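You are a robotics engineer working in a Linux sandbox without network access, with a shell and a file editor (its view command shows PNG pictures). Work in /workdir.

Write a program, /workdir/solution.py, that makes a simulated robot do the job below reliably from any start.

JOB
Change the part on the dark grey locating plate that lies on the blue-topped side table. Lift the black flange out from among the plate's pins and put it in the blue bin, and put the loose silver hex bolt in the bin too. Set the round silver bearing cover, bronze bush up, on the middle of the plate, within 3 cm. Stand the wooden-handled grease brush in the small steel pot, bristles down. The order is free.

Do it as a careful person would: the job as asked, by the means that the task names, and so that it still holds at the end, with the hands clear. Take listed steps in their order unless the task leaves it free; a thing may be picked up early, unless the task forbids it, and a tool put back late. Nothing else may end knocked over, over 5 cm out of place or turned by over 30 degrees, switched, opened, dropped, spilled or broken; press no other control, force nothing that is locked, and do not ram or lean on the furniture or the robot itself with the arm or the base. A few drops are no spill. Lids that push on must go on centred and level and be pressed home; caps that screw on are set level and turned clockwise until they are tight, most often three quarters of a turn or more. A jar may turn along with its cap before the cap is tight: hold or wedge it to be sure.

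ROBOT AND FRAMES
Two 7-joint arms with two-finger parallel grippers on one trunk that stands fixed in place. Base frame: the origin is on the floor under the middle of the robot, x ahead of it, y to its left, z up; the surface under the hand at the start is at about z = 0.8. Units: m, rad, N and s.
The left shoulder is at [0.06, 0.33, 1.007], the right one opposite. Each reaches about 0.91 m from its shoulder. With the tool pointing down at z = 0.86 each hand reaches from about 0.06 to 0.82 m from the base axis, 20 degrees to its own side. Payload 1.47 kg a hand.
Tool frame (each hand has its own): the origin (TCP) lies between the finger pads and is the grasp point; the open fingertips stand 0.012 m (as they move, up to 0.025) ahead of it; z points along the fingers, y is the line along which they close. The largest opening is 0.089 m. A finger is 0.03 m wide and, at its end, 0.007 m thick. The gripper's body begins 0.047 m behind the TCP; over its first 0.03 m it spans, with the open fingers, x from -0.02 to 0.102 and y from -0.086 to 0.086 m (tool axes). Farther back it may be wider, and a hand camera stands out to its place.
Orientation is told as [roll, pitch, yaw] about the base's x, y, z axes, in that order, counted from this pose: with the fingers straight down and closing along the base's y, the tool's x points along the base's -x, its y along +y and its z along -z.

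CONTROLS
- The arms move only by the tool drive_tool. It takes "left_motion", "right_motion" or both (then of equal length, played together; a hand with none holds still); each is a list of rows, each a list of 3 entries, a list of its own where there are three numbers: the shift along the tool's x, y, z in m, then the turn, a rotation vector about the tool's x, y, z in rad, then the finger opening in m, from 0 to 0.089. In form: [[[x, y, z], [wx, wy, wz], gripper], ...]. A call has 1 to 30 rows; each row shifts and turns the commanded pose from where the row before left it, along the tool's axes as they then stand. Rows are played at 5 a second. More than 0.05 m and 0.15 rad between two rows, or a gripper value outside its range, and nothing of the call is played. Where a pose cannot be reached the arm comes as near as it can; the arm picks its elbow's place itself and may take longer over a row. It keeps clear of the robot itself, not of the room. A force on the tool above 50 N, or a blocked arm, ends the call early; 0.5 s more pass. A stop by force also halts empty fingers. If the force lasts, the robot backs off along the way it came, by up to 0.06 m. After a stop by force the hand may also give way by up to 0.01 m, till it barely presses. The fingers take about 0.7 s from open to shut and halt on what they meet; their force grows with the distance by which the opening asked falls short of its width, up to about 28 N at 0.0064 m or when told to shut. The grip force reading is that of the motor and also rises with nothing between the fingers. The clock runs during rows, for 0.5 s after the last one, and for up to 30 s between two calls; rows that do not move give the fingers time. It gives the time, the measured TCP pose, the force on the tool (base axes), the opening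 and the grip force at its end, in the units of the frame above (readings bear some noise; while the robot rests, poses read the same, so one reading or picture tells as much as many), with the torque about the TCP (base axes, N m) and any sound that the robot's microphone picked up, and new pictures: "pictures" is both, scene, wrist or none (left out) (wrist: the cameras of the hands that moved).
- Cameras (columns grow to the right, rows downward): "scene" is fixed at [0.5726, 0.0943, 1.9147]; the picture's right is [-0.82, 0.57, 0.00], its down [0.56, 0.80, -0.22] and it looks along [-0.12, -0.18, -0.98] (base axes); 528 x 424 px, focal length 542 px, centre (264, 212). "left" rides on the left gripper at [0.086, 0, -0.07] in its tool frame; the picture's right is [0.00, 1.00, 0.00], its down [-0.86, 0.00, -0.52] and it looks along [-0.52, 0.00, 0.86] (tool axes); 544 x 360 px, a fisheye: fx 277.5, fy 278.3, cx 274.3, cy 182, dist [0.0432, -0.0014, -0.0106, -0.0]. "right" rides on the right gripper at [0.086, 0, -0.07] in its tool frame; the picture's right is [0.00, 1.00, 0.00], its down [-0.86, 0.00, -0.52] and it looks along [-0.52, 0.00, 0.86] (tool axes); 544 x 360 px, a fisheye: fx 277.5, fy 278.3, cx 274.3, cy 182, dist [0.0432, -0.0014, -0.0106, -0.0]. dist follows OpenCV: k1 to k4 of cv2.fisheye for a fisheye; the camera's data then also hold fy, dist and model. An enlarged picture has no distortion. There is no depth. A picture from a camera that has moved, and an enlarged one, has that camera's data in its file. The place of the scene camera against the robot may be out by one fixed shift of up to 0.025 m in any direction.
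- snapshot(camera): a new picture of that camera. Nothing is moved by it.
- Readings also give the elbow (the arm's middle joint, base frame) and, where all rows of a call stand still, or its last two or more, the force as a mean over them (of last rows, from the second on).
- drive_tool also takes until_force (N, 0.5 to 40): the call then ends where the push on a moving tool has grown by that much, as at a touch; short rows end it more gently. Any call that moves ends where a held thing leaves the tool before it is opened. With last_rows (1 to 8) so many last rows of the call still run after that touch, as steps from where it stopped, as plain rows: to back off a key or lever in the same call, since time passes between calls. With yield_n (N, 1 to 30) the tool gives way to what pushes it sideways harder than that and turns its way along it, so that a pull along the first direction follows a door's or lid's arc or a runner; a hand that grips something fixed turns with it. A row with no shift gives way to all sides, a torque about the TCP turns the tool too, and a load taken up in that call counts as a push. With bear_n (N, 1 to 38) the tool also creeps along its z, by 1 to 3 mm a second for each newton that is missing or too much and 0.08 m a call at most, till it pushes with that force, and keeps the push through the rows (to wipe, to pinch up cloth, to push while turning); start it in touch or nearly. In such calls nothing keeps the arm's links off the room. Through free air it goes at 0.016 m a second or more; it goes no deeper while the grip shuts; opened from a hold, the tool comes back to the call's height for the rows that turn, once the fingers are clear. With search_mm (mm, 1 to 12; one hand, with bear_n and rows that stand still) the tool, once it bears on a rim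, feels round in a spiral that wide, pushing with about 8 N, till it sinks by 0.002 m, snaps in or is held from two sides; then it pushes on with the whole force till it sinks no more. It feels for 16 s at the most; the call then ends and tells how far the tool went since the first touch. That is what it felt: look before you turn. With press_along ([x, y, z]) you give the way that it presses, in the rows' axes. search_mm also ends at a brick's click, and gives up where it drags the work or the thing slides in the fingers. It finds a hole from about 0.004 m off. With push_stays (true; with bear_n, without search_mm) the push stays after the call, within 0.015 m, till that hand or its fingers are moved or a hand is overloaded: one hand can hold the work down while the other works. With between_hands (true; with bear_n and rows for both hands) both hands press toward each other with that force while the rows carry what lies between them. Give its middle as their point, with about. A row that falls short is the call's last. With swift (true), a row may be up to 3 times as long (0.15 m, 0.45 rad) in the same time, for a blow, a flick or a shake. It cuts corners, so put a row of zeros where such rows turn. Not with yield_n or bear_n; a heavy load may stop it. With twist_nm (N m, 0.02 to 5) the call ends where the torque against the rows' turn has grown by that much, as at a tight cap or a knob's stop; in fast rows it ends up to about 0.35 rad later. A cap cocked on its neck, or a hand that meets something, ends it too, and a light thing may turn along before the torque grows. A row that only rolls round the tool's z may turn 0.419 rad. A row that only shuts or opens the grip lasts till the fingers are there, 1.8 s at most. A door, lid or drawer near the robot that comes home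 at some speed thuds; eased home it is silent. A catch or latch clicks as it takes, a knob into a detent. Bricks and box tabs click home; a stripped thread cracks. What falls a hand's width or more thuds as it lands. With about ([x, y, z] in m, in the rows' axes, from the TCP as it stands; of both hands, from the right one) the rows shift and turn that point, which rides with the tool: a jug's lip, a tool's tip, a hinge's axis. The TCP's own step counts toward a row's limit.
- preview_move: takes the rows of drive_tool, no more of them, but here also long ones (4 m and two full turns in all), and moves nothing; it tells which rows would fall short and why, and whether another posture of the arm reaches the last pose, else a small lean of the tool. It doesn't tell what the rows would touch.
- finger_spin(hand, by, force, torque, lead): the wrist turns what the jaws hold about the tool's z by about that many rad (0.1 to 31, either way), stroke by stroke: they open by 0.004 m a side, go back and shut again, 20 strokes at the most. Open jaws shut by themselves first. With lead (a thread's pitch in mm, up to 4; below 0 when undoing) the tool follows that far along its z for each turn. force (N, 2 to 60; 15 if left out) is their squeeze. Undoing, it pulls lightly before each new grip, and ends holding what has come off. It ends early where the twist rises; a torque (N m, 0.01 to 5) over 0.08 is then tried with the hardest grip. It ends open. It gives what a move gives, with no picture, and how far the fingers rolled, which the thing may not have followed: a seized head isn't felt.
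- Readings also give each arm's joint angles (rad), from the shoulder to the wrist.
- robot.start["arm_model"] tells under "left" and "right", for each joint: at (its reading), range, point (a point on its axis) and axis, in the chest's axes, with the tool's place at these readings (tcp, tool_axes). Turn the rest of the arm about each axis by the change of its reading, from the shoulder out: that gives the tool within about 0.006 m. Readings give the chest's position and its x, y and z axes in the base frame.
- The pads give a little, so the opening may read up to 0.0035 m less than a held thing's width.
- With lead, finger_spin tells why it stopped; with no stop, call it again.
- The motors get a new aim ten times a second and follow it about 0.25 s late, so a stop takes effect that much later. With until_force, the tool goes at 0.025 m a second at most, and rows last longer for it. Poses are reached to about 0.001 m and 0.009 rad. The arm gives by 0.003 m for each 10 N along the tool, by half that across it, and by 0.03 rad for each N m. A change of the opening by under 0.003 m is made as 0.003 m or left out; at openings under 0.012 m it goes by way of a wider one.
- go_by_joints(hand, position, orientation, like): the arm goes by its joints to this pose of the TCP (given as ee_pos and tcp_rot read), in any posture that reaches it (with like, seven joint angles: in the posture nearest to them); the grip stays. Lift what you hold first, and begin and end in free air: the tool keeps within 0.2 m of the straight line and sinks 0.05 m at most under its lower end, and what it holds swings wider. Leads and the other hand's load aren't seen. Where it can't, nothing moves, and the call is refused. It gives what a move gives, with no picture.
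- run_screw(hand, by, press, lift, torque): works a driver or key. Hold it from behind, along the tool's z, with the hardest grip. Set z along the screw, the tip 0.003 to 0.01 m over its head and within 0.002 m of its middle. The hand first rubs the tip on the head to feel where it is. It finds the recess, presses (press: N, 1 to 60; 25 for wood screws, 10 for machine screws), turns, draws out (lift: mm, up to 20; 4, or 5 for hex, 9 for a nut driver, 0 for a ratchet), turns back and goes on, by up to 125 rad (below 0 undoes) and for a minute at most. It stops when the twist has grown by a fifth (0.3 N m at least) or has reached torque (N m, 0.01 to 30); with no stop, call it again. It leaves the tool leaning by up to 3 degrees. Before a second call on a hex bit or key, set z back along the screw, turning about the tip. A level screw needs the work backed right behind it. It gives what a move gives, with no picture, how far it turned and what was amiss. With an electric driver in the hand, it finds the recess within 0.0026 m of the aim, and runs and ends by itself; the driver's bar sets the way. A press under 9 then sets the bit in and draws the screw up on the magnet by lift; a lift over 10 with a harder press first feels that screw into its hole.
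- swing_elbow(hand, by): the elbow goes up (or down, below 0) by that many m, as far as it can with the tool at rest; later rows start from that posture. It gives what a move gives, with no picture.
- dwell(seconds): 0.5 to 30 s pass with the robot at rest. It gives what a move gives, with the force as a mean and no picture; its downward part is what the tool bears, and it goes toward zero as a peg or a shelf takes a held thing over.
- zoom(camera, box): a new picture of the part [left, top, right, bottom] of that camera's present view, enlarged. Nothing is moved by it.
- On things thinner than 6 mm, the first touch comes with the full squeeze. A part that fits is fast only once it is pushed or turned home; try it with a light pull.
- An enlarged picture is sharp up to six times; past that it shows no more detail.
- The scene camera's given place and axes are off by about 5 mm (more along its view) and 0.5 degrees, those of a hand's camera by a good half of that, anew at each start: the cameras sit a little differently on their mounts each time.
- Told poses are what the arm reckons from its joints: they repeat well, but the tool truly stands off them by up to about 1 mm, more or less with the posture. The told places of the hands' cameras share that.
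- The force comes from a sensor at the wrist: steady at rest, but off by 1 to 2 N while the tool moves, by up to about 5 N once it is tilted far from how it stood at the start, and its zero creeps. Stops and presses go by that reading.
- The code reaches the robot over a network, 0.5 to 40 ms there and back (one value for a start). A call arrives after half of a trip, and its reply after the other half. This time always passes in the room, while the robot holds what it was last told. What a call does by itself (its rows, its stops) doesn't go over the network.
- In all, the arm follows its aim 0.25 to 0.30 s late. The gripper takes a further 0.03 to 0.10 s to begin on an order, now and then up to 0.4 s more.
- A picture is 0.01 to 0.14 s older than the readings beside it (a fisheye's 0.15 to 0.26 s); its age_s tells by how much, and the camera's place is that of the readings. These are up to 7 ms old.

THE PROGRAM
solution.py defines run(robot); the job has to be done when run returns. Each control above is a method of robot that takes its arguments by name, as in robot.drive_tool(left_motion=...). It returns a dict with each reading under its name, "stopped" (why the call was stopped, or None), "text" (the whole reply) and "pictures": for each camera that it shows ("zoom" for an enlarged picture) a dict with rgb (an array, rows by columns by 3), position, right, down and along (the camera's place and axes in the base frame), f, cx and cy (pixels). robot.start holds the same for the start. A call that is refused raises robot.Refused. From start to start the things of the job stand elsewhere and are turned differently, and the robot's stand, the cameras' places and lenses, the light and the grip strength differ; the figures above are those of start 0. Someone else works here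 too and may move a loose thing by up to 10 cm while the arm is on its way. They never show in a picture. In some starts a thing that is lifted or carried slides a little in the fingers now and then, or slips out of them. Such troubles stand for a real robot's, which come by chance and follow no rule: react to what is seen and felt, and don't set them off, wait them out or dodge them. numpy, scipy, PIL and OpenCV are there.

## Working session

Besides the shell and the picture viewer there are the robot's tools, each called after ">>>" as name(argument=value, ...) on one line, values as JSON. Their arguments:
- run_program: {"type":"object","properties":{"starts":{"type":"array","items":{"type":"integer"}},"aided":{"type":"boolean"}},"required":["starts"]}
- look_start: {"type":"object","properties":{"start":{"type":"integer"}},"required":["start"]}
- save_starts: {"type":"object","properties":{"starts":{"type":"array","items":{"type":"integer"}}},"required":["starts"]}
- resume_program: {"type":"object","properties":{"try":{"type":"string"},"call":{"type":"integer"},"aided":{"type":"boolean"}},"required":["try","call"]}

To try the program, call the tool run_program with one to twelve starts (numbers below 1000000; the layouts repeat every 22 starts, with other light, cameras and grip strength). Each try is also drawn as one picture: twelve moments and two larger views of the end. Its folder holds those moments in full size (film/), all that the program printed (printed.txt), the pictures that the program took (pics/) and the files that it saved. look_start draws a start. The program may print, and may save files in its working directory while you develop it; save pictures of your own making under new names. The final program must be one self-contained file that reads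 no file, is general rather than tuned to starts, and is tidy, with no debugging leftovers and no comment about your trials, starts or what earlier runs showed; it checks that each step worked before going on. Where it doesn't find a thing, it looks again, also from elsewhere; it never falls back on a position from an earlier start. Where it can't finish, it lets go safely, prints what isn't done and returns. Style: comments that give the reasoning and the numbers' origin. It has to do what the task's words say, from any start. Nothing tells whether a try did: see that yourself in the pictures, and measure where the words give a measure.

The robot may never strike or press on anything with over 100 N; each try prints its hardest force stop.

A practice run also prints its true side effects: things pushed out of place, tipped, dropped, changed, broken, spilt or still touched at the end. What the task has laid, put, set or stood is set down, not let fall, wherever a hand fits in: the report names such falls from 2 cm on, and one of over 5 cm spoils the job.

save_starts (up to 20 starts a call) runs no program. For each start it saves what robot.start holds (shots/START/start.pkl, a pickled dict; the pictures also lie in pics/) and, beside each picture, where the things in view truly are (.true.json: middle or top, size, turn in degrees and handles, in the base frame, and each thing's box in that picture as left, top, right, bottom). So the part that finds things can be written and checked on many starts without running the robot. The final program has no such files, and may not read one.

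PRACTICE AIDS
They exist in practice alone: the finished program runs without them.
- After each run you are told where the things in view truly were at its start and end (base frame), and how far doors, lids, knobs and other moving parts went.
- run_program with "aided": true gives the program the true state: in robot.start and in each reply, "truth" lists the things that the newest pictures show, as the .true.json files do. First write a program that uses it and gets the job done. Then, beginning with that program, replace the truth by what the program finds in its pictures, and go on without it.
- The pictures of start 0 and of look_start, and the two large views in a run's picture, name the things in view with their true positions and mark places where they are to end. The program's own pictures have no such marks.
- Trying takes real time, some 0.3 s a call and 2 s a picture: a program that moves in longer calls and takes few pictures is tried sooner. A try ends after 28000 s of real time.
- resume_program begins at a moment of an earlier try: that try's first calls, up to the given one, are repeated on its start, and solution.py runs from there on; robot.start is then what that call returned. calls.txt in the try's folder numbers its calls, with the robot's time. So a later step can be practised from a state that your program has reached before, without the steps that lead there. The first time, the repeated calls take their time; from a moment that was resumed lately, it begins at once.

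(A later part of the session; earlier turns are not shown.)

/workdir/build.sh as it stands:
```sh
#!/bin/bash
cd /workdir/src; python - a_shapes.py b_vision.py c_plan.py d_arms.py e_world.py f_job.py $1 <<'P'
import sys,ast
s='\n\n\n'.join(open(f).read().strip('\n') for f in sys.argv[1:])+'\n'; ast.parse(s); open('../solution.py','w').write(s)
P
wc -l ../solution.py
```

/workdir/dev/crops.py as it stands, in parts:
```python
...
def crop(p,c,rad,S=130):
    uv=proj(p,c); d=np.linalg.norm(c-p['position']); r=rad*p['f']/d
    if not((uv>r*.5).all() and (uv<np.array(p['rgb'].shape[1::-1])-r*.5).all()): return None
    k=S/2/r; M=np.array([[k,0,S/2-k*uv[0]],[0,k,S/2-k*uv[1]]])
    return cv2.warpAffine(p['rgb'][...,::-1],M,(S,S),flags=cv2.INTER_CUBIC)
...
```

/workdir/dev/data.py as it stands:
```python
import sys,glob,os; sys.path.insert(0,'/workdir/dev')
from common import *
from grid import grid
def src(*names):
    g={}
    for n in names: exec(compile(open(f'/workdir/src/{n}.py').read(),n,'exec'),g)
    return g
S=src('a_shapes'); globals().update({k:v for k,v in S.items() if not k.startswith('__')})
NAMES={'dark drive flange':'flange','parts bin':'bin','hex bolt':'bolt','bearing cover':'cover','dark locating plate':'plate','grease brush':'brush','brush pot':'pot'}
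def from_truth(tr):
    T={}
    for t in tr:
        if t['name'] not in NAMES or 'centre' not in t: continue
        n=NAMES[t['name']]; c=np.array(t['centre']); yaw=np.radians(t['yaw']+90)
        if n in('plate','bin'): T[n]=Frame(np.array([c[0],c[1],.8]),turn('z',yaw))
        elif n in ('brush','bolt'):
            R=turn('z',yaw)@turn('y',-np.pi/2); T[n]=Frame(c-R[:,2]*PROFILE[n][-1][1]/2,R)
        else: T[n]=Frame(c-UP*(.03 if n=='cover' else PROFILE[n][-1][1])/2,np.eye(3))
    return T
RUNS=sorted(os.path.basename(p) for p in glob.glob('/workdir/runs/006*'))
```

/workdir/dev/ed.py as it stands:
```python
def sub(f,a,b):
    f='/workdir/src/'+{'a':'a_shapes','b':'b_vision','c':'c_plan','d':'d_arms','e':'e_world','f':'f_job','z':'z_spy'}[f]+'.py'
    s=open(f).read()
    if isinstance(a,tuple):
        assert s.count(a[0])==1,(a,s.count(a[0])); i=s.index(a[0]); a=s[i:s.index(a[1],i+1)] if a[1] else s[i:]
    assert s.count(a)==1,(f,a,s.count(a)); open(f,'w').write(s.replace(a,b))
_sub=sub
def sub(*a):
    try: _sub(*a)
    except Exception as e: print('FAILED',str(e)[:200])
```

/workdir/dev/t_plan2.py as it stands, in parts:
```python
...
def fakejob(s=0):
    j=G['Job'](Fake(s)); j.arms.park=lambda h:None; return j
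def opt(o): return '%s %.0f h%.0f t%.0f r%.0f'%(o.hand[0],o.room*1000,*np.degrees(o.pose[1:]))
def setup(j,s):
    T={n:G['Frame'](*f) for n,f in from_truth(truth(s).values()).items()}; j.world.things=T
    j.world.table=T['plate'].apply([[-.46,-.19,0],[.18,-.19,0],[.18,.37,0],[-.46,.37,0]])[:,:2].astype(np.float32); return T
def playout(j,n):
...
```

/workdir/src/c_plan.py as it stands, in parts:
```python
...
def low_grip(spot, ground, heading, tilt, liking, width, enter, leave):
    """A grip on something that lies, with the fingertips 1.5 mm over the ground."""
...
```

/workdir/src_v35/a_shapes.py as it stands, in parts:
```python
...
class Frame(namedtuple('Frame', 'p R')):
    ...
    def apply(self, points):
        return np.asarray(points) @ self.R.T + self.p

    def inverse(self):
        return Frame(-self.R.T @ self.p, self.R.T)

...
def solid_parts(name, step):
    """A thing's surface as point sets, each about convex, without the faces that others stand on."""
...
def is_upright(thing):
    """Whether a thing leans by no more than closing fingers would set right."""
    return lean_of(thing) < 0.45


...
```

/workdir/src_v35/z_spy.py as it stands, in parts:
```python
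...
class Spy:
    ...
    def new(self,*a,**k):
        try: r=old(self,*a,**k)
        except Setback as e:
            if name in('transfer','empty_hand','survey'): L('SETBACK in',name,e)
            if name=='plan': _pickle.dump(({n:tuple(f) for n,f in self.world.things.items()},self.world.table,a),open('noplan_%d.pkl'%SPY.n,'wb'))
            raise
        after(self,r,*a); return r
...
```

>>> run_program(starts=[194,195,196,197,198,199,200,201,202,203,204,205])

```text
start 194: the program ran to its end; ended at 307 s after 179 calls; force stops 0; side effects: none; picture: runs/038_start194/film.png
truly, at the start (base frame, m): dark drive flange middle [0.78, 0.0, 0.846], turned -90.0 degrees; parts bin middle [0.424, 0.247, 0.862], turned -96.0 degrees; hex bolt middle [0.376, 0.043, 0.807], turned -90.0 degrees; bearing cover middle [0.544, -0.153, 0.815], turned 47.0 degrees; dark locating plate middle [0.78, 0.0, 0.846], turned -90.0 degrees; grease brush middle [0.36, -0.105, 0.811], turned -90.0 degrees; brush pot top [0.565, -0.022, 0.804], turned 120.0 degrees; bronze bush of cover one middle [0.544, -0.153, 0.834], slid to 0.0 (shut 0.0, open 0.014); brush pot middle [0.565, -0.022, 0.84], turned 120.0 degrees
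truly, at the end (base frame, m): dark drive flange middle [0.455, 0.239, 0.836], turned -65.0 degrees; parts bin middle [0.424, 0.247, 0.862], turned -96.0 degrees; hex bolt middle [0.363, 0.253, 0.811], turned -82.0 degrees; bearing cover middle [0.781, 0.0, 0.829], turned 77.0 degrees; dark locating plate middle [0.78, 0.0, 0.846], turned -90.0 degrees; grease brush middle [0.565, -0.023, 0.886], turned -120.0 degrees; brush pot top [0.565, -0.022, 0.804], turned 120.0 degrees
truly, parts that move: bronze bush of cover one slides from 0 (shut) to 14 (open) mm: 0 at the start, 0 to 0 on the way, 0 at the end
Setback: the flange is not where it was
Setback: stopped in row 6 (left hand): the held thing left the tool

start 195: the program ran to its end; ended at 308 s after 175 calls; force stops 0; side effects: none; picture: runs/038_start195/film.png
truly, at the start (base frame, m): dark drive flange middle [0.78, -0.05, 0.846], turned -90.0 degrees; parts bin middle [0.43, 0.239, 0.862], turned -86.0 degrees; hex bolt middle [0.376, -0.007, 0.807], turned -90.0 degrees; bearing cover middle [0.538, -0.202, 0.815], turned 128.0 degrees; dark locating plate middle [0.78, -0.05, 0.846], turned -90.0 degrees; grease brush middle [0.36, -0.155, 0.811], turned -90.0 degrees; brush pot top [0.46, 0.004, 0.804], turned 78.0 degrees; brush pot middle [0.46, 0.004, 0.84], turned 78.0 degrees; bronze bush of cover one middle [0.538, -0.202, 0.834], slid to 0.0 (shut 0.0, open 0.014)
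truly, at the end (base frame, m): dark drive flange middle [0.466, 0.239, 0.836], turned -25.0 degrees; parts bin middle [0.43, 0.239, 0.862], turned -86.0 degrees; hex bolt middle [0.369, 0.236, 0.811], turned 88.0 degrees; bearing cover middle [0.779, -0.051, 0.829], turned 158.0 degrees; dark locating plate middle [0.78, -0.05, 0.846], turned -90.0 degrees; grease brush middle [0.459, 0.006, 0.886], turned -51.0 degrees; brush pot top [0.46, 0.004, 0.804], turned 78.0 degrees
truly, parts that move: bronze bush of cover one slides from 0 (shut) to 14 (open) mm: 0 at the start, 0 to 0 on the way, 0 at the end

start 196: the program ran to its end; ended at 422 s after 248 calls; force stops 0; side effects: none; picture: runs/038_start196/film.png
truly, at the start (base frame, m): dark drive flange middle [0.78, -0.05, 0.846], turned -90.0 degrees; parts bin middle [0.459, 0.104, 0.862], turned -90.0 degrees; hex bolt middle [0.376, -0.007, 0.807], turned -90.0 degrees; bearing cover middle [0.53, -0.207, 0.815], turned -12.0 degrees; dark locating plate middle [0.78, -0.05, 0.846], turned -90.0 degrees; grease brush middle [0.36, -0.155, 0.811], turned -90.0 degrees; brush pot top [0.535, -0.048, 0.804], turned 85.0 degrees; bronze bush of cover one middle [0.53, -0.207, 0.834], slid to 0.0 (shut 0.0, open 0.014); brush pot middle [0.535, -0.048, 0.84], turned 85.0 degrees
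truly, at the end (base frame, m): dark drive flange middle [0.479, 0.105, 0.836], turned -75.0 degrees; parts bin middle [0.459, 0.104, 0.862], turned -90.0 degrees; hex bolt middle [0.396, 0.098, 0.811], turned -118.0 degrees; bearing cover middle [0.78, -0.053, 0.829], turned 5.0 degrees; dark locating plate middle [0.78, -0.05, 0.846], turned -90.0 degrees; grease brush middle [0.535, -0.051, 0.886], turned 139.0 degrees; brush pot top [0.535, -0.048, 0.804], turned 85.0 degrees
truly, parts that move: bronze bush of cover one slides from 0 (shut) to 14 (open) mm: 0 at the start, 0 to 0 on the way, 0 at the end
Setback: stopped in row 9 (right hand): the held thing left the tool
Setback: stopped in row 6 (left hand): the held thing left the tool
Setback: stopped in row 9 (right hand): the held thing left the tool
Setback: stopped in row 5 (right hand): the held thing left the tool

start 197: the program ran to its end; ended at 296 s after 174 calls; force stops 0; side effects: none; picture: runs/038_start197/film.png
truly, at the start (base frame, m): dark drive flange middle [0.73, -0.1, 0.846], turned -90.0 degrees; parts bin middle [0.573, 0.22, 0.862], turned -87.0 degrees; hex bolt middle [0.326, -0.057, 0.807], turned -90.0 degrees; bearing cover middle [0.516, -0.211, 0.815], turned 63.0 degrees; dark locating plate middle [0.73, -0.1, 0.846], turned -90.0 degrees; grease brush middle [0.31, -0.205, 0.811], turned -90.0 degrees; brush pot top [0.549, -0.052, 0.804], turned -73.0 degrees; brush pot middle [0.549, -0.052, 0.84], turned -73.0 degrees; bronze bush of cover one middle [0.516, -0.211, 0.834], slid to 0.0 (shut 0.0, open 0.014)
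truly, at the end (base frame, m): dark drive flange middle [0.595, 0.223, 0.836], turned 46.0 degrees; parts bin middle [0.573, 0.22, 0.862], turned -87.0 degrees; hex bolt middle [0.506, 0.218, 0.811], turned -82.0 degrees; bearing cover middle [0.729, -0.099, 0.829], turned 62.0 degrees; dark locating plate middle [0.73, -0.1, 0.846], turned -90.0 degrees; grease brush middle [0.548, -0.052, 0.886], turned -29.0 degrees; brush pot top [0.549, -0.052, 0.804], turned -73.0 degrees
truly, parts that move: bronze bush of cover one slides from 0 (shut) to 14 (open) mm: 0 at the start, 0 to 0 on the way, 0 at the end

start 198: the program ran to its end; ended at 440 s after 249 calls; force stops 1, the hardest at 50 N; side effects: none; picture: runs/038_start198/film.png
truly, at the start (base frame, m): dark drive flange middle [0.73, -0.05, 0.846], turned -90.0 degrees; parts bin middle [0.401, 0.117, 0.862], turned -94.0 degrees; hex bolt middle [0.326, -0.007, 0.807], turned -90.0 degrees; bearing cover middle [0.494, -0.15, 0.815], turned 99.0 degrees; dark locating plate middle [0.73, -0.05, 0.846], turned -90.0 degrees; grease brush middle [0.31, -0.155, 0.811], turned -90.0 degrees; brush pot top [0.289, -0.085, 0.804], turned 129.0 degrees; brush pot middle [0.289, -0.085, 0.84], turned 129.0 degrees; bronze bush of cover one middle [0.494, -0.15, 0.834], slid to 0.0 (shut 0.0, open 0.014)
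truly, at the end (base frame, m): dark drive flange middle [0.422, 0.114, 0.836], turned -35.0 degrees; parts bin middle [0.401, 0.117, 0.862], turned -94.0 degrees; hex bolt middle [0.333, 0.123, 0.811], turned 108.0 degrees; bearing cover middle [0.732, -0.05, 0.829], turned 88.0 degrees; dark locating plate middle [0.73, -0.05, 0.846], turned -90.0 degrees; grease brush middle [0.287, -0.086, 0.886], turned -87.0 degrees; brush pot top [0.289, -0.085, 0.804], turned 129.0 degrees
truly, parts that move: bronze bush of cover one slides from 0 (shut) to 14 (open) mm: 0 at the start, 0 to 0 on the way, 0 at the end
Setback: stopped in row 6 (right hand): the force on the tool passed its limit at 50 N (the readings are from after the stop)
Setback: stopped in row 9 (right hand): the held thing left the tool
Setback: stopped in row 12 (right hand): the held thing left the tool

start 199: the program ran to its end; ended at 434 s after 238 calls; force stops 0; side effects: none; picture: runs/038_start199/film.png
truly, at the start (base frame, m): dark drive flange middle [0.78, -0.05, 0.846], turned -90.0 degrees; parts bin middle [0.511, 0.217, 0.862], turned -14.0 degrees; hex bolt middle [0.376, -0.007, 0.807], turned -90.0 degrees; bearing cover middle [0.542, -0.203, 0.815], turned 16.0 degrees; dark locating plate middle [0.78, -0.05, 0.846], turned -90.0 degrees; grease brush middle [0.36, -0.155, 0.811], turned -90.0 degrees; brush pot top [0.591, 0.014, 0.804], turned 152.0 degrees; bronze bush of cover one middle [0.542, -0.203, 0.834], slid to 0.0 (shut 0.0, open 0.014); brush pot middle [0.591, 0.014, 0.84], turned 152.0 degrees
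truly, at the end (base frame, m): dark drive flange middle [0.52, 0.244, 0.836], turned -25.0 degrees; parts bin middle [0.511, 0.217, 0.862], turned -14.0 degrees; hex bolt middle [0.499, 0.151, 0.811], turned -163.0 degrees; bearing cover middle [0.78, -0.052, 0.829], turned 31.0 degrees; dark locating plate middle [0.78, -0.05, 0.846], turned -90.0 degrees; grease brush middle [0.552, 0.078, 0.811], turned -52.0 degrees; brush pot top [0.591, 0.014, 0.804], turned 152.0 degrees
truly, parts that move: bronze bush of cover one slides from 0 (shut) to 14 (open) mm: 0 at the start, 0 to 0 on the way, 0 at the end
Setback: stopped in row 8 (right hand): the held thing left the tool
Setback: stopped in row 25 (left hand): the held thing left the tool
Setback: no grip on the brush is in reach and has room
Setback: no grip on the brush is in reach and has room
Setback: no grip on the brush is in reach and has room
Setback: no grip on the brush is in reach and has room
Setback: no grip on the brush is in reach and has room
Setback: no grip on the brush is in reach and has room
Setback: no grip on the brush is in reach and has room
Not done: the brush was not seen in its place (pot).

start 200: the program ran to its end; ended at 411 s after 234 calls; force stops 0; side effects: none; picture: runs/038_start200/film.png
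truly, at the start (base frame, m): dark drive flange middle [0.78, -0.1, 0.846], turned -90.0 degrees; parts bin middle [0.481, 0.119, 0.862], turned 98.0 degrees; hex bolt middle [0.376, -0.057, 0.807], turned -90.0 degrees; bearing cover middle [0.574, -0.046, 0.815], turned 179.0 degrees; dark locating plate middle [0.78, -0.1, 0.846], turned -90.0 degrees; grease brush middle [0.36, -0.205, 0.811], turned -90.0 degrees; brush pot top [0.51, -0.135, 0.804], turned -6.0 degrees; bronze bush of cover one middle [0.574, -0.046, 0.834], slid to 0.0 (shut 0.0, open 0.014); brush pot middle [0.51, -0.135, 0.84], turned -6.0 degrees
truly, at the end (base frame, m): dark drive flange middle [0.451, 0.111, 0.836], turned -93.0 degrees; parts bin middle [0.481, 0.119, 0.862], turned 98.0 degrees; hex bolt middle [0.549, 0.126, 0.811], turned -94.0 degrees; bearing cover middle [0.781, -0.098, 0.829], turned 29.0 degrees; dark locating plate middle [0.78, -0.1, 0.846], turned -90.0 degrees; grease brush middle [0.51, -0.136, 0.886], turned 116.0 degrees; brush pot top [0.51, -0.135, 0.804], turned -6.0 degrees
truly, parts that move: bronze bush of cover one slides from 0 (shut) to 14 (open) mm: 0 at the start, 0 to 0 on the way, 0 at the end
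Setback: stopped in row 6 (left hand): the held thing left the tool
Setback: stopped in row 10 (left hand): the held thing left the tool
Setback: stopped in row 6 (left hand): the held thing left the tool

start 201: the program ran to its end; ended at 305 s after 180 calls; force stops 0; side effects: none; picture: runs/038_start201/film.png
truly, at the start (base frame, m): dark drive flange middle [0.78, -0.05, 0.846], turned -90.0 degrees; parts bin middle [0.45, 0.208, 0.862], turned 153.0 degrees; hex bolt middle [0.376, -0.007, 0.807], turned -90.0 degrees; bearing cover middle [0.585, -0.181, 0.815], turned -57.0 degrees; dark locating plate middle [0.78, -0.05, 0.846], turned -90.0 degrees; grease brush middle [0.36, -0.155, 0.811], turned -90.0 degrees; brush pot top [0.541, -0.055, 0.804], turned 85.0 degrees; brush pot middle [0.541, -0.055, 0.84], turned 85.0 degrees; bronze bush of cover one middle [0.585, -0.181, 0.834], slid to 0.0 (shut 0.0, open 0.014)
truly, at the end (base frame, m): dark drive flange middle [0.437, 0.171, 0.836], turned 13.0 degrees; parts bin middle [0.45, 0.208, 0.862], turned 153.0 degrees; hex bolt middle [0.482, 0.27, 0.811], turned -44.0 degrees; bearing cover middle [0.78, -0.051, 0.829], turned -27.0 degrees; dark locating plate middle [0.78, -0.05, 0.846], turned -90.0 degrees; grease brush middle [0.541, -0.056, 0.886], turned -33.0 degrees; brush pot top [0.541, -0.055, 0.804], turned 85.0 degrees
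truly, parts that move: bronze bush of cover one slides from 0 (shut) to 14 (open) mm: 0 at the start, 0 to 0 on the way, 0 at the end

start 202: the program ran to its end; ended at 337 s after 196 calls; force stops 0; side effects: none; picture: runs/038_start202/film.png
truly, at the start (base frame, m): dark drive flange middle [0.78, -0.05, 0.846], turned -90.0 degrees; parts bin middle [0.535, 0.235, 0.862], turned 107.0 degrees; hex bolt middle [0.376, -0.007, 0.807], turned -90.0 degrees; bearing cover middle [0.579, -0.149, 0.815], turned -46.0 degrees; dark locating plate middle [0.78, -0.05, 0.846], turned -90.0 degrees; grease brush middle [0.36, -0.155, 0.811], turned -90.0 degrees; brush pot top [0.577, -0.005, 0.804], turned -145.0 degrees; brush pot middle [0.577, -0.005, 0.84], turned -145.0 degrees
truly, at the end (base frame, m): dark drive flange middle [0.507, 0.224, 0.836], turned -105.0 degrees; parts bin middle [0.535, 0.235, 0.862], turned 107.0 degrees; hex bolt middle [0.601, 0.255, 0.811], turned -73.0 degrees; bearing cover middle [0.781, -0.05, 0.829], turned -16.0 degrees; dark locating plate middle [0.78, -0.05, 0.846], turned -90.0 degrees; grease brush middle [0.575, -0.008, 0.886], turned 136.0 degrees; brush pot top [0.577, -0.005, 0.804], turned -145.0 degrees
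truly, parts that move: bronze bush of cover one slides from 0 (shut) to 14 (open) mm: 0 at the start, 0 to 0 on the way, 0 at the end
Setback: stopped in row 8 (left hand): the held thing left the tool

start 203: the program ran to its end; ended at 311 s after 173 calls; force stops 0; side effects: none; picture: runs/038_start203/film.png
truly, at the start (base frame, m): dark drive flange middle [0.73, -0.1, 0.846], turned -90.0 degrees; parts bin middle [0.37, 0.117, 0.862], turned -49.0 degrees; hex bolt middle [0.326, -0.057, 0.807], turned -90.0 degrees; bearing cover middle [0.478, -0.271, 0.815], turned 113.0 degrees; dark locating plate middle [0.73, -0.1, 0.846], turned -90.0 degrees; grease brush middle [0.31, -0.205, 0.811], turned -90.0 degrees; brush pot top [0.534, -0.132, 0.804], turned -141.0 degrees; bronze bush of cover one middle [0.478, -0.271, 0.834], slid to 0.0 (shut 0.0, open 0.014); brush pot middle [0.534, -0.132, 0.84], turned -141.0 degrees
truly, at the end (base frame, m): dark drive flange middle [0.4, 0.143, 0.836], turned -15.0 degrees; parts bin middle [0.37, 0.117, 0.862], turned -49.0 degrees; hex bolt middle [0.318, 0.073, 0.811], turned -42.0 degrees; bearing cover middle [0.731, -0.101, 0.829], turned 124.0 degrees; dark locating plate middle [0.73, -0.1, 0.846], turned -90.0 degrees; grease brush middle [0.536, -0.131, 0.886], turned -31.0 degrees; brush pot top [0.534, -0.132, 0.804], turned -141.0 degrees
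truly, parts that move: bronze bush of cover one slides from 0 (shut) to 14 (open) mm: 0 at the start, 0 to 0 on the way, 0 at the end

start 204: the program ran to its end; ended at 261 s after 149 calls; force stops 0; side effects: none; picture: runs/038_start204/film.png
truly, at the start (base frame, m): dark drive flange middle [0.73, -0.1, 0.846], turned -90.0 degrees; parts bin middle [0.473, 0.211, 0.862], turned 95.0 degrees; hex bolt middle [0.326, -0.057, 0.807], turned -90.0 degrees; bearing cover middle [0.483, -0.172, 0.815], turned -148.0 degrees; dark locating plate middle [0.73, -0.1, 0.846], turned -90.0 degrees; grease brush middle [0.31, -0.205, 0.811], turned -90.0 degrees; brush pot top [0.508, -0.053, 0.804], turned -19.0 degrees; brush pot middle [0.508, -0.053, 0.84], turned -19.0 degrees; bronze bush of cover one middle [0.483, -0.172, 0.834], slid to 0.0 (shut 0.0, open 0.014)
truly, at the end (base frame, m): dark drive flange middle [0.441, 0.215, 0.836], turned -58.0 degrees; parts bin middle [0.473, 0.211, 0.862], turned 95.0 degrees; hex bolt middle [0.543, 0.218, 0.811], turned -92.0 degrees; bearing cover middle [0.731, -0.099, 0.829], turned -157.0 degrees; dark locating plate middle [0.73, -0.1, 0.846], turned -90.0 degrees; grease brush middle [0.507, -0.053, 0.886], turned 128.0 degrees; brush pot top [0.508, -0.053, 0.804], turned -19.0 degrees
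truly, parts that move: bronze bush of cover one slides from 0 (shut) to 14 (open) mm: 0 at the start, 0 to 0 on the way, 0 at the end

start 205: the program ran to its end; ended at 268 s after 155 calls; force stops 0; side effects: none; picture: runs/038_start205/film.png
truly, at the start (base frame, m): dark drive flange middle [0.73, -0.1, 0.846], turned -90.0 degrees; parts bin middle [0.452, 0.16, 0.862], turned -34.0 degrees; hex bolt middle [0.326, -0.057, 0.807], turned -90.0 degrees; bearing cover middle [0.506, -0.226, 0.815], turned 87.0 degrees; dark locating plate middle [0.73, -0.1, 0.846], turned -90.0 degrees; grease brush middle [0.31, -0.205, 0.811], turned -90.0 degrees; brush pot top [0.464, -0.099, 0.804], turned 111.0 degrees; brush pot middle [0.464, -0.099, 0.84], turned 111.0 degrees; bronze bush of cover one middle [0.506, -0.226, 0.834], slid to 0.0 (shut 0.0, open 0.014)
truly, at the end (base frame, m): dark drive flange middle [0.472, 0.183, 0.836], turned -95.0 degrees; parts bin middle [0.452, 0.16, 0.862], turned -34.0 degrees; hex bolt middle [0.414, 0.107, 0.811], turned -33.0 degrees; bearing cover middle [0.731, -0.1, 0.829], turned -2.0 degrees; dark locating plate middle [0.73, -0.1, 0.846], turned -90.0 degrees; grease brush middle [0.464, -0.096, 0.886], turned -57.0 degrees; brush pot top [0.464, -0.099, 0.804], turned 111.0 degrees
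truly, parts that move: bronze bush of cover one slides from 0 (shut) to 14 (open) mm: 0 at the start, 0 to 0 on the way, 0 at the end
```

```bash
cd /workdir && mkdir -p src_v38 && cp src/*.py src_v38/ && cp solution.py src_v38/final.py; head -60 runs/038_start198/calls.txt | grep -v zoom | paste - - - -; ls runs/038_start198/film; ls runs/038_start198/pics | grep -v json | grep -v zoom | tr '\n' ' '
```

```text
1 7.2 s drive_tool	2 8.5 s drive_tool	3 10.4 s go_by_joints	4 16.9 s drive_tool
5 18.2 s drive_tool	6 20.2 s go_by_joints	11 31.2 s drive_tool	12 31.2 s snapshot
13 39.2 s drive_tool	14 39.9 s go_by_joints	19 46.1 s preview_move	20 52.0 s drive_tool
21 52.0 s snapshot	22 55.8 s drive_tool	23 55.8 s snapshot	24 59.7 s drive_tool
25 59.7 s snapshot	26 61.7 s drive_tool	27 63.4 s drive_tool	28 65.0 s drive_tool
29 66.5 s drive_tool	30 72.4 s drive_tool	31 73.2 s go_by_joints	36 80.3 s preview_move
37 86.2 s drive_tool	38 86.2 s snapshot	39 90.3 s drive_tool	40 90.3 s snapshot
41 94.2 s drive_tool	42 94.2 s snapshot	43 96.4 s drive_tool	44 98.8 s drive_tool
45 98.8 s snapshot	46 99.4 s preview_move	47 99.4 s preview_move	48 103.7 s drive_tool
49 103.7 s snapshot	50 110.7 s drive_tool	51 110.7 s snapshot	52 113.7 s drive_tool
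53 113.7 s snapshot	54 116.3 s drive_tool	55 118.4 s drive_tool	56 119.8 s drive_tool
57 125.1 s drive_tool	58 125.9 s go_by_joints		
00_0s.png
01_31s.png
02_60s.png
03_80s.png
04_111s.png
05_137s.png
06_174s.png
07_211s.png
08_266s.png
09_316s.png
10_394s.png
11_440s.png
000_left.png 000_right.png 000_scene.png 015_right.png 027_right.png 029_right.png 032_right.png 049_right.png 051_right.png 054_right.png 057_right.png 062_right.png 065_right.png 067_right.png 082_left.png 084_left.png 087_left.png 090_left.png 096_left.png 098_left.png 105_left.png 122_left.png 124_left.png 126_left.png 130_left.png 134_left.png 137_left.png 139_left.png 153_right.png 155_right.png 157_right.png 171_right.png 173_right.png 175_right.png 189_left.png 191_left.png 193_left.png 197_left.png 201_left.png 203_left.png 209_left.png 227_right.png 229_right.png 231_right.png 234_right.png 238_right.png 241_right.png 243_right.png 257_left.png 259_left.png 261_left.png 264_left.png 269_left.png 275_left.png 277_left.png 
```

View /workdir/runs/038_start198/film.png

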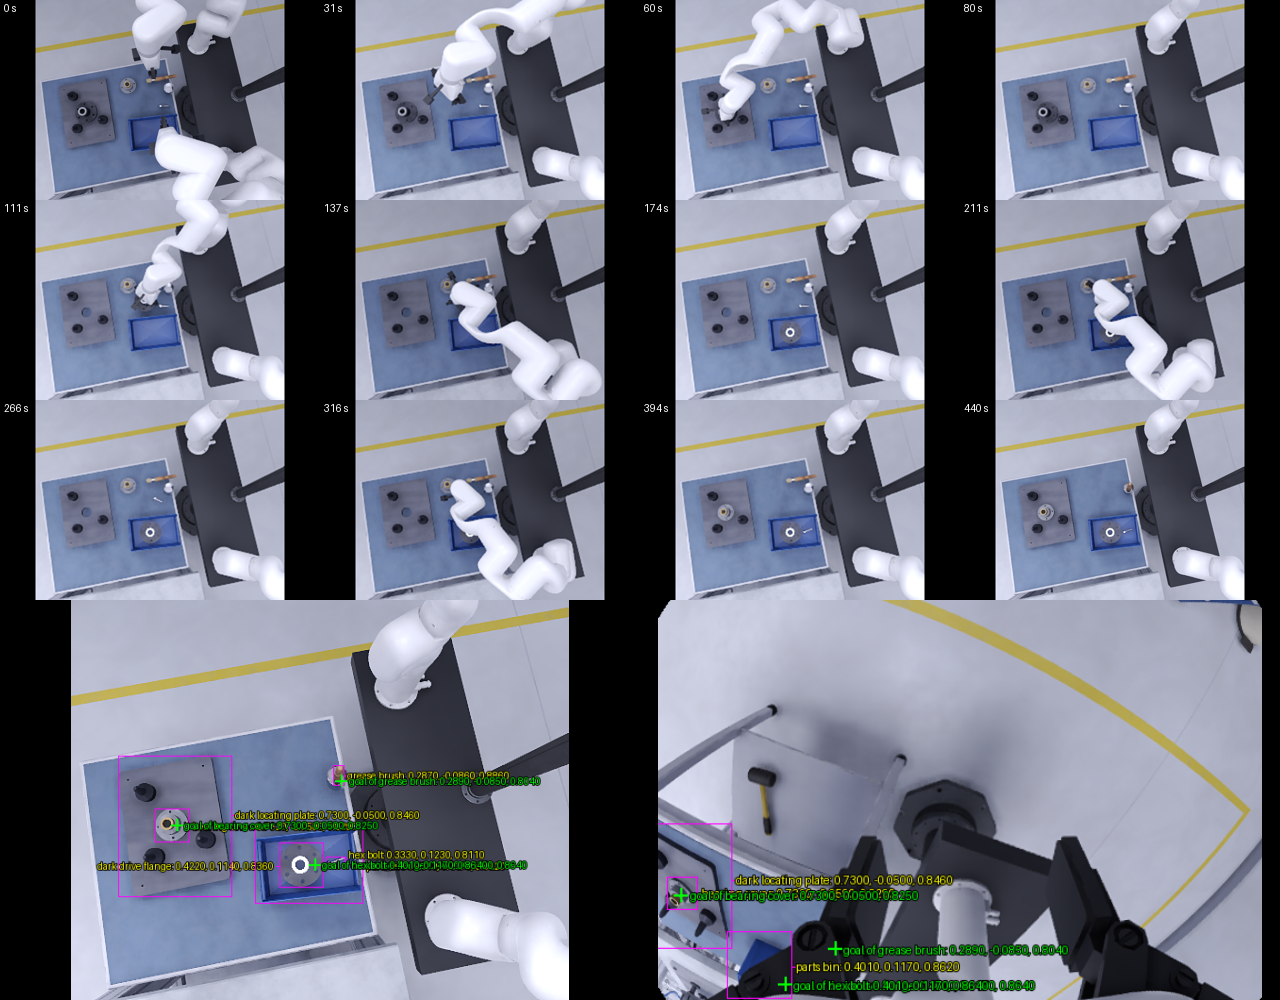

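View /workdir/runs/038_start199/film.png

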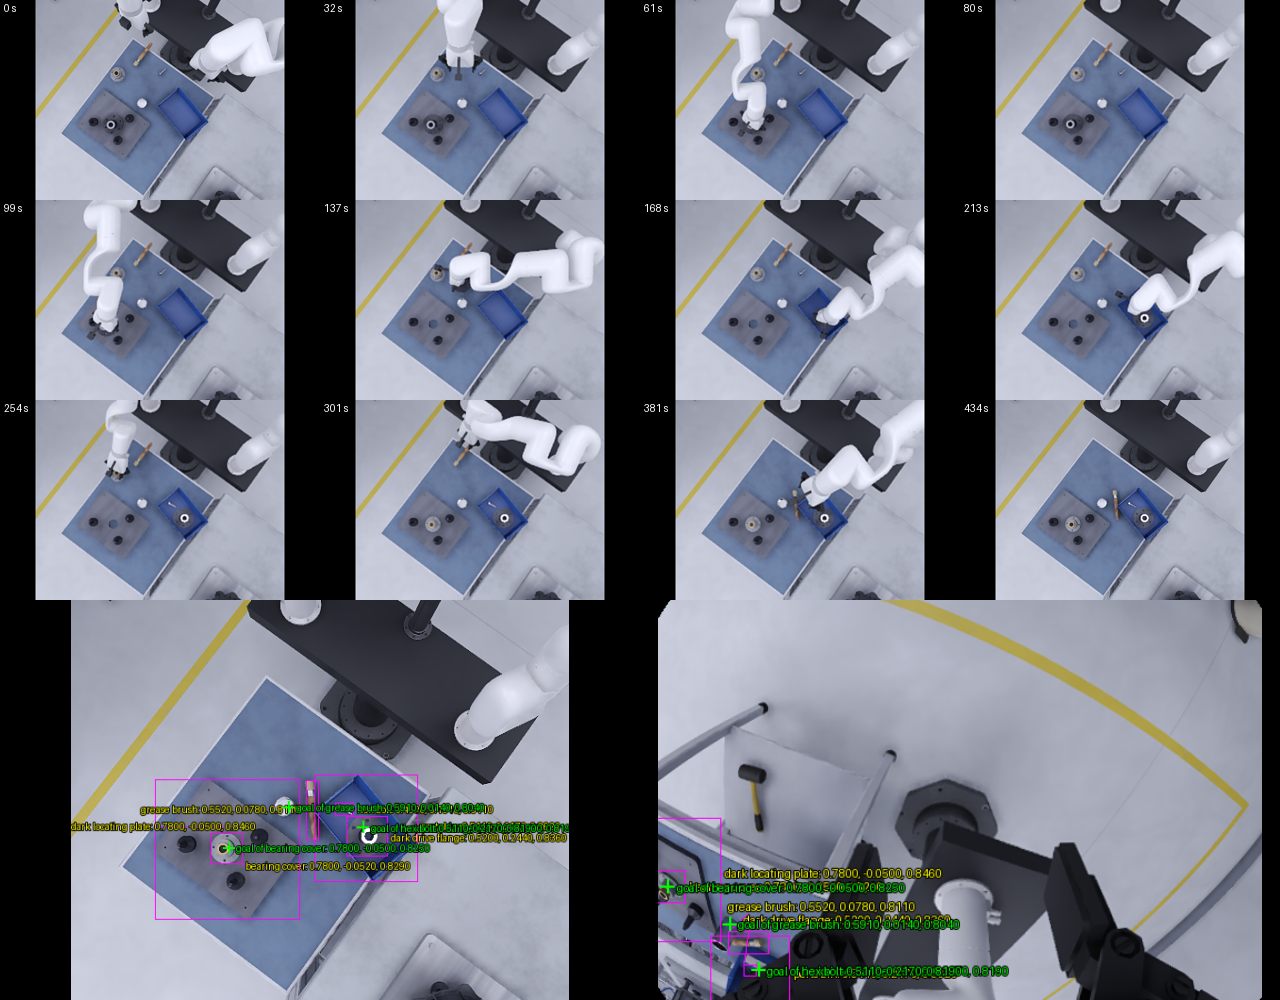

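```bash
cd /workdir && cat > solution.py <<'E'
def run(robot):
    print(robot.start['text'][:1500])
    r=robot.snapshot(camera='right')
    print([(t['name'],t.get('centre'),t.get('tilt'),t.get('yaw')) for t in r.get('truth',[]) if 'flange' in t['name']])
    robot.zoom(camera='scene',box=[20,150,200,320])
E
python - <<'E'
from PIL import Image
ims=[Image.open(f'/workdir/runs/038_start198/pics/{n}_right.png') for n in ('027','029','032','049','051','054')]
o=Image.new('RGB',(544*3,720))
for i,m in enumerate(ims): o.paste(m,(544*(i%3),360*(i//3)))
o.save('/tmp/a.png')
E
```

```text
(no output)
```

>>> resume_program(try="038_start198", call=27, aided=true)

```text
start 198: the program ran to its end; ended at 63 s after 2 calls; force stops 1, the hardest at 50 N; side effects: dark drive flange was let fall 5 cm into its place; picture: runs/039_start198/film.png
truly, at the start (base frame, m): dark drive flange middle [0.73, -0.05, 0.846], turned -90.0 degrees; parts bin middle [0.401, 0.117, 0.862], turned -94.0 degrees; hex bolt middle [0.326, -0.007, 0.807], turned -90.0 degrees; bearing cover middle [0.494, -0.15, 0.815], turned 99.0 degrees; dark locating plate middle [0.73, -0.05, 0.846], turned -90.0 degrees; grease brush middle [0.31, -0.155, 0.811], turned -90.0 degrees; brush pot top [0.289, -0.085, 0.804], turned 129.0 degrees; brush pot middle [0.289, -0.085, 0.84], turned 129.0 degrees; bronze bush of cover one middle [0.494, -0.15, 0.834], slid to 0.0 (shut 0.0, open 0.014)
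truly, at the end (base frame, m): dark drive flange middle [0.727, -0.046, 0.847], turned -90.0 degrees; parts bin middle [0.401, 0.117, 0.862], turned -94.0 degrees; hex bolt middle [0.326, -0.007, 0.807], turned -90.0 degrees; bearing cover middle [0.494, -0.15, 0.815], turned 99.0 degrees; dark locating plate middle [0.73, -0.05, 0.846], turned -90.0 degrees; grease brush middle [0.31, -0.155, 0.811], turned -90.0 degrees; brush pot top [0.289, -0.085, 0.804], turned 129.0 degrees; bronze bush of cover one middle [0.494, -0.15, 0.834], slid to 0.0 (shut 0.0, open 0.014)
truly, parts that move: bronze bush of cover one slides from 0 (shut) to 14 (open) mm: 0 at the start, 0 to 0 on the way, 0 at the end
time_s: 63.4
left_ee_pos: [0.2357, 0.7221, 1.1201]
left_tcp_rot: [-0.003, 0.002, -1.991]
left_force: [0.0, 0.1, -0.1]
left_moment: [0.0, -0.01, -0.01]
left_width: 0.0888
left_grip_force: 0.0
left_joint angles: [-1.14, -0.152, -0.007, 1.766, -0.003, 1.525, 0.003]
left_elbow: [0.0632, 0.337, 1.305]
right_ee_pos: [0.7283, -0.0478, 0.932]
right_tcp_rot: [-0.012, 0.482, 3.14]
right_force: [-0.7, 0.4, 0.0]
right_moment: [-0.05, -0.08, -0.02]
right_width: 0.0504
right_grip_force: 0.0
right_joint angles: [-0.003, 0.723, 0.63, 1.395, -0.838, 0.813, 0.902]
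right_elbow: [0.2859, -0.3001, 1.199]
right joints allow a turn about the tool's z of: [2.967, -4.014]
chest position: [-0.0001, -0.0, 1.0069]
chest axes: [[1.0, 0.0, 0.0], [0.0, 1.0, 0.0], [0.0, 0.0, 1.0]]
stops so far: 1, the hardest at 50 N
stopped in row 6 (right hand): the force on the tool passed its limit at 50 N (the readings are from after the stop); the commanded pose is now the measured one
[('dark drive flange', [0.727, -0.046, 0.847], 0, -90.0)]
```

View /tmp/a.png

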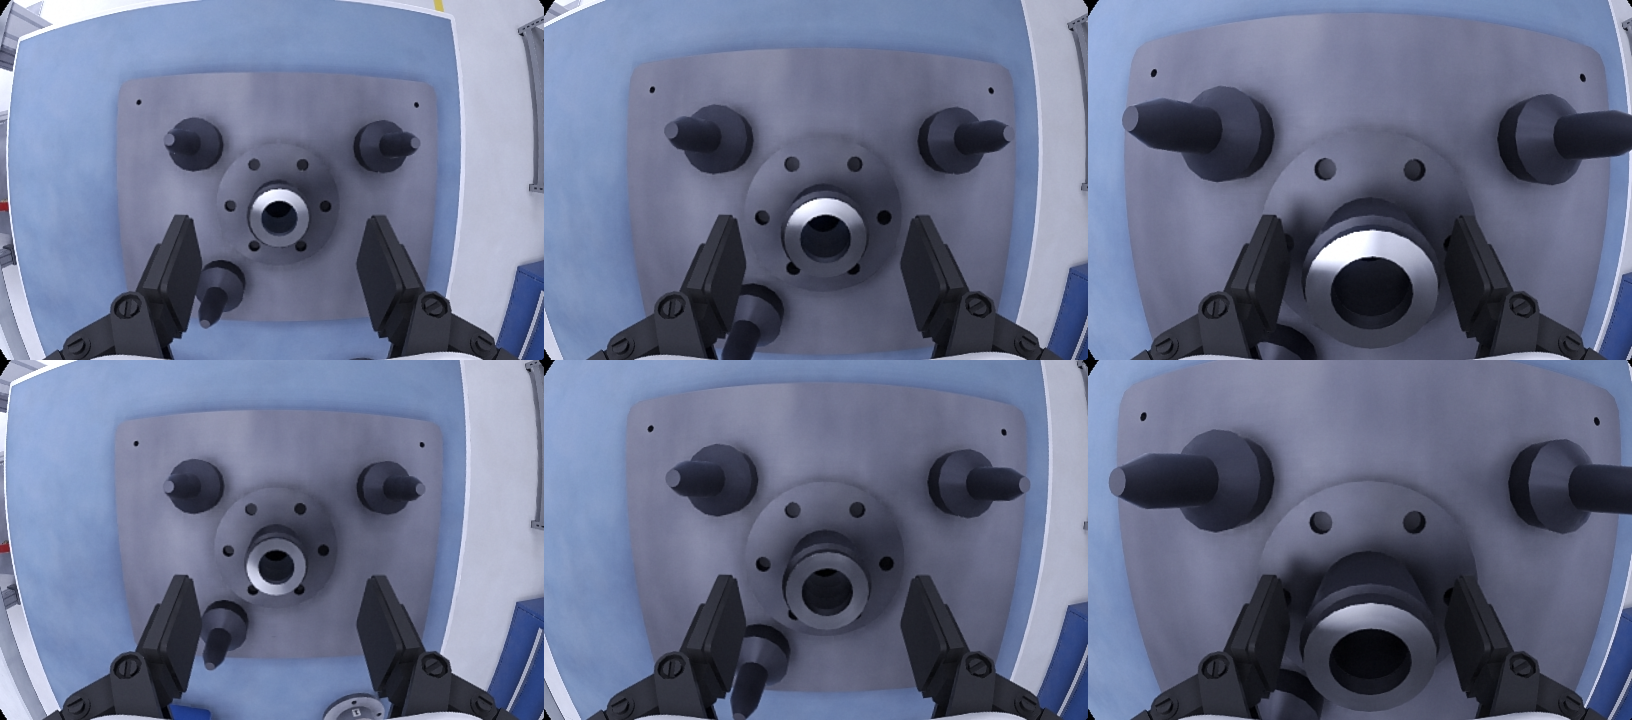

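```bash
cd /workdir && ./build.sh && cd dev && cat > t_mc7.py <<'E'
# brush landing places (rolled until it touches, half of the time): share with any pick
from t_plan2 import *
g=G; j=fakejob(); t0=time.time()
def picks(f,T,H,first=True):
    R=[]
    for gr in g['grips']('brush',f,T):
        o=g['rank'](j.arms.shoulders,H,g['coming_in'](gr),gr.poses,0.)
        if o:
            R.append((opt(o[0]),round(f.inverse().apply(gr.poses.p[0])[2],3)))
            if first: break
    return R
def scene(s):
    T=setup(j,s)
    if len(T)<7: T=setup(j,s+22)
    if len(T)<7: return None,None,None
    T['flange']=g['resting']('flange',T['bin'].apply([.035,0,0]),0,T,0); T['cover']=g['resting']('cover',T['plate'].p,0,T,0)
    b0=T.pop('brush'); T.pop('bolt'); return T,g['HeightMap'](T),b0
if sys.argv[1]=='c':
    T,H,b0=scene(1); f=g['resting']('brush',(.552,.078),np.radians(-52+270),T,np.pi/2); R=picks(f,T,H,False); print(f.p,len(R),R[:12])
    T['brush']=f; print(playout(j,'brush')); sys.exit()
for s in range(int(sys.argv[1]),22,2):
    T,H,b0=scene(s); rng=np.random.default_rng(s)
    if not T: continue
    tree=g['cKDTree'](np.vstack([t.apply(p) for n,t in T.items() for p in solid_parts(n,.005)])[:,:2])
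    def free(p,a):
        f=g['resting']('brush',p,a,T,np.pi/2); P=f.apply(np.vstack(solid_parts('brush',.006)))
        return tree.query(P[:,:2])[0].min()>.002 and (g['ground_at'](T,P)==.8).all() and g['depth_within'](j.world.table,p)>0.0
    n=0
    while n<20:
        p=T['pot'].p+rng.uniform()**2*(g['middle']('brush',b0)-T['pot'].p)+rng.normal(0,.06,3); a=rng.uniform(-np.pi,np.pi)
        if not free(p,a): continue
        d=g['level'](a+np.pi/2)*.003*rng.choice([-1,1])
        for k in range(rng.integers(50)):
            if not free(p+d,a): break
            p=p+d
        n+=1; f=g['resting']('brush',p,a,T,np.pi/2); rel=T['bin'].inverse()@f
        print(int(bool(picks(f,T,H))),s,p[:2].round(3),'%.0f'%np.degrees(a),'rel',g['middle']('brush',rel)[:2].round(3),'%.0f'%np.degrees(g['bearing'](rel.axis)),'pot',f.inverse().apply(T['pot'].p)[1:].round(3),flush=True)
E
cat > mc7.sh <<'E'
(python t_mc7.py 0 > /tmp/m0.txt & python t_mc7.py 1 > /tmp/m1.txt; wait)
cat /tmp/m0.txt /tmp/m1.txt | grep "^0"; cat /tmp/m0.txt /tmp/m1.txt | wc -l
E
python t_mc7.py c; time sh mc7.sh
```

```text
1762 ../solution.py
[0.61701089 0.12879207 0.812     ] 6 [('r 4 h38 t30 r0', np.float64(0.128)), ('r 4 h38 t40 r0', np.float64(0.13)), ('r 8 h38 t50 r0', np.float64(0.135)), ('l 20 h-142 t-20 r0', np.float64(0.147)), ('l 2 h-142 t0 r0', np.float64(0.145)), ('r 20 h38 t40 r0', np.float64(0.15))]
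['bru r 20 h38 t40 r0>20 h-70 t-50 r0']
0 0 [0.425 0.007] 157 rel [ 0.032 -0.108] 161 pot [-0.139  0.171]
0 0 [0.309 0.017] 14 rel [-0.085 -0.106] 18 pot [0.094 0.039]
0 2 [ 0.527 -0.173] 51 rel [-0.005  0.295] -137 pot [-0.037  0.101]
0 6 [ 0.588 -0.163] 93 rel [-0.082  0.382] -92 pot [-0.073  0.197]
0 18 [0.541 0.013] -125 rel [ 0.141 -0.22 ] -119 pot [-0.039  0.098]
0 20 [ 0.51  -0.086] -0 rel [ 0.051 -0.19 ] -0 pot [-0.038  0.107]
0 1 [ 0.54  -0.003] 91 rel [-0.206 -0.081] 15 pot [0.052 0.098]
0 1 [0.527 0.077] -10 rel [-0.132 -0.049] -86 pot [0.05  0.157]
0 1 [0.571 0.081] 48 rel [-0.117 -0.091] -28 pot [0.06  0.046]
0 1 [0.616 0.073] -76 rel [-0.114 -0.137] -152 pot [0.038 0.134]
0 3 [ 0.499 -0.047] 103 rel [0.205 0.16 ] -140 pot [0.039 0.065]
0 9 [ 0.538 -0.002] 171 rel [-0.121 -0.109] 106 pot [-0.041  0.084]
0 13 [0.477 0.056] -23 rel [-0.014  0.113] 161 pot [0.068 0.117]
0 15 [ 0.431 -0.046] 113 rel [0.222 0.048] -137 pot [0.039 0.075]
0 15 [ 0.426 -0.03 ] -74 rel [0.208 0.039] 36 pot [-0.04   0.102]
0 15 [ 0.424 -0.039] -60 rel [0.217 0.04 ] 50 pot [-0.04   0.105]
0 17 [0.458 0.051] 26 rel [0.127 0.132] -165 pot [0.053 0.066]
420
real	0m10.730s
user	0m20.775s
sys	0m0.229s
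```

```bash
cd /workdir && tail -90 runs/038_start199/calls.txt | grep -v zoom | paste - - - - ; ls runs/038_start199/pics | grep -v json | grep -v zoom | tail -12 | tr '\n' ' '; ./build.sh z_spy.py; python - <<'E'
from PIL import Image
import glob
fs=sorted(f for f in glob.glob('/workdir/runs/038_start199/pics/*.png'))
z=[f for f in fs if 'zoom' in f][-4:]; w=[f for f in fs if 'zoom' not in f][-1]
o=Image.new('RGB',(1056,848))
for i,f in enumerate(z): o.paste(Image.open(f),(528*(i%2),424*(i//2)))
r=Image.new('RGB',(1400,540)); r.paste(o.crop((440,290,800,620)).resize((584,540)),(0,0)); r.paste(Image.open(w).resize((816,540)),(584,0)); r.save('/tmp/a.png')
E
```

```text
149 269.5 s drive_tool	150 269.6 s snapshot	151 271.6 s drive_tool	152 273.9 s drive_tool
153 275.3 s drive_tool	154 281.2 s drive_tool	155 284.2 s go_by_joints	160 289.3 s preview_move
161 295.8 s drive_tool	162 296.6 s drive_tool	163 296.6 s snapshot	164 301.2 s drive_tool
165 301.2 s snapshot	166 304.9 s drive_tool	167 304.9 s snapshot	168 306.8 s drive_tool
169 310.5 s drive_tool	170 310.5 s snapshot	171 310.9 s preview_move	172 310.9 s preview_move
173 310.9 s preview_move	174 310.9 s preview_move	175 316.4 s drive_tool	176 317.6 s drive_tool
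177 324.1 s drive_tool	178 325.2 s go_by_joints	183 334.6 s drive_tool	184 334.6 s snapshot
185 339.9 s drive_tool	186 340.7 s go_by_joints	191 350.0 s drive_tool	192 350.0 s snapshot
193 355.2 s drive_tool	194 355.9 s go_by_joints	199 365.4 s drive_tool	200 365.4 s snapshot
201 370.6 s drive_tool	202 371.3 s go_by_joints	207 380.9 s drive_tool	208 381.0 s snapshot
209 386.1 s drive_tool	210 386.8 s go_by_joints	215 396.8 s drive_tool	216 396.9 s snapshot
217 402.0 s drive_tool	218 402.8 s go_by_joints	223 412.4 s drive_tool	224 412.5 s snapshot
225 417.6 s drive_tool	226 418.4 s go_by_joints	231 428.1 s drive_tool	232 428.1 s snapshot
233 433.2 s drive_tool	234 433.9 s go_by_joints		
178_right.png 192_left.png 195_left.png 197_left.png 200_left.png 216_left.png 224_left.png 233_left.png 242_left.png 250_left.png 259_left.png 268_left.png 1843 ../solution.py
```

View /tmp/a.png

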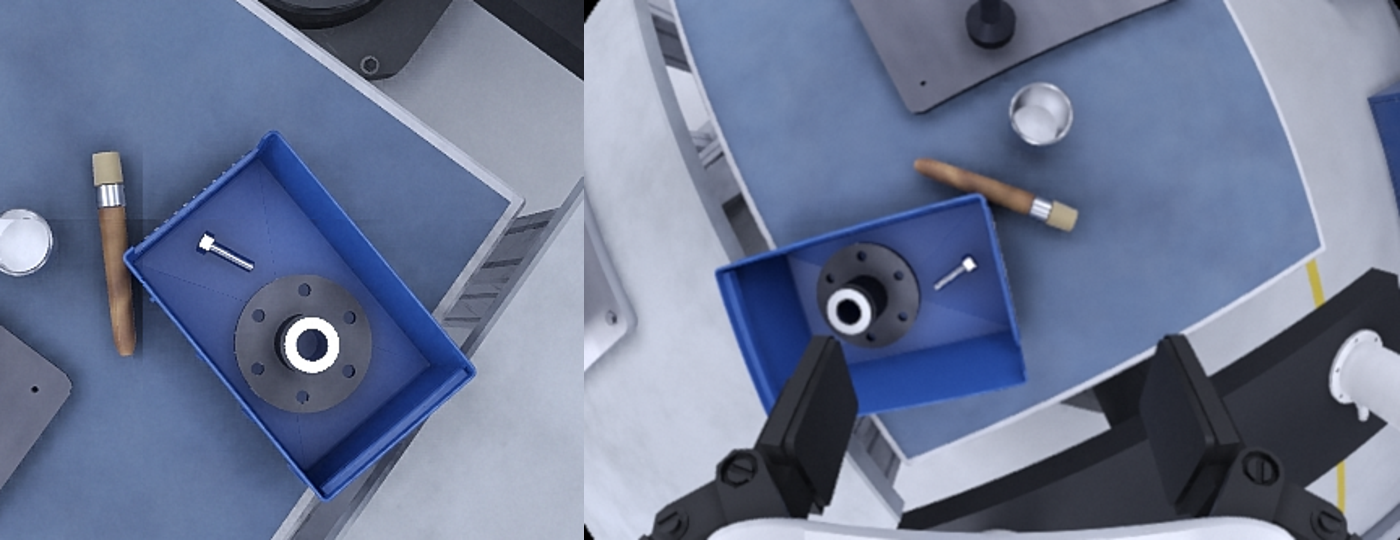

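```bash
cd /workdir/dev && python - <<'E'
from ed import sub
sub('c',("        # Out of a tight place any grip on the handle","    elif is_upright(thing):"),'''        # Out of a tight place any grip on ferrule or handle will do, to lay it down elsewhere.
        for station, side, tilt, enter in product((0.03, 0.06, 0.09, 0.12, 0.15), (0, np.pi),
                                                  np.radians([-30, -15, 0, 20, 40, 55]), (0.042, 0.032)):
            liking = 0.3 * (enter - 0.042) - 0.002 * abs(tilt) - 0.01
            yield low_grip(thing.apply([0, 0, station]), ground, along + side, tilt, liking, 0.02, enter, 0.06)
''')
E
sed -i 's/-52+270/-52+90/' t_mc7.py; python t_mc7.py c; time sh mc7.sh
```

```text
[0.48698911 0.02720793 0.812     ] 8 [('r 10 h38 t40 r0', np.float64(0.025)), ('r 14 h38 t40 r0', np.float64(0.025)), ('r 14 h38 t55 r0', np.float64(0.018)), ('r 20 h38 t55 r0', np.float64(0.018)), ('l 10 h218 t-30 r0', np.float64(0.027)), ('l 14 h218 t-30 r0', np.float64(0.027)), ('l 10 h218 t-15 r0', np.float64(0.029)), ('l 10 h218 t-15 r0', np.float64(0.029))]
['bru* l 10 h218 t-15 r0>20 h0 t-15 r0', 'bru r 20 h0 t40 r0>20 h-70 t-50 r0']
0 6 [ 0.588 -0.163] 93 rel [-0.082  0.382] -92 pot [-0.073  0.197]
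0 1 [0.527 0.077] -10 rel [-0.132 -0.049] -86 pot [0.05  0.157]
0 17 [0.431 0.022] 83 rel [0.16  0.156] -108 pot [0.038 0.061]
420
real	0m12.147s
user	0m22.423s
sys	0m0.266s
```

```bash
cd /workdir && ./build.sh z_spy.py
```

```text
1845 ../solution.py
```

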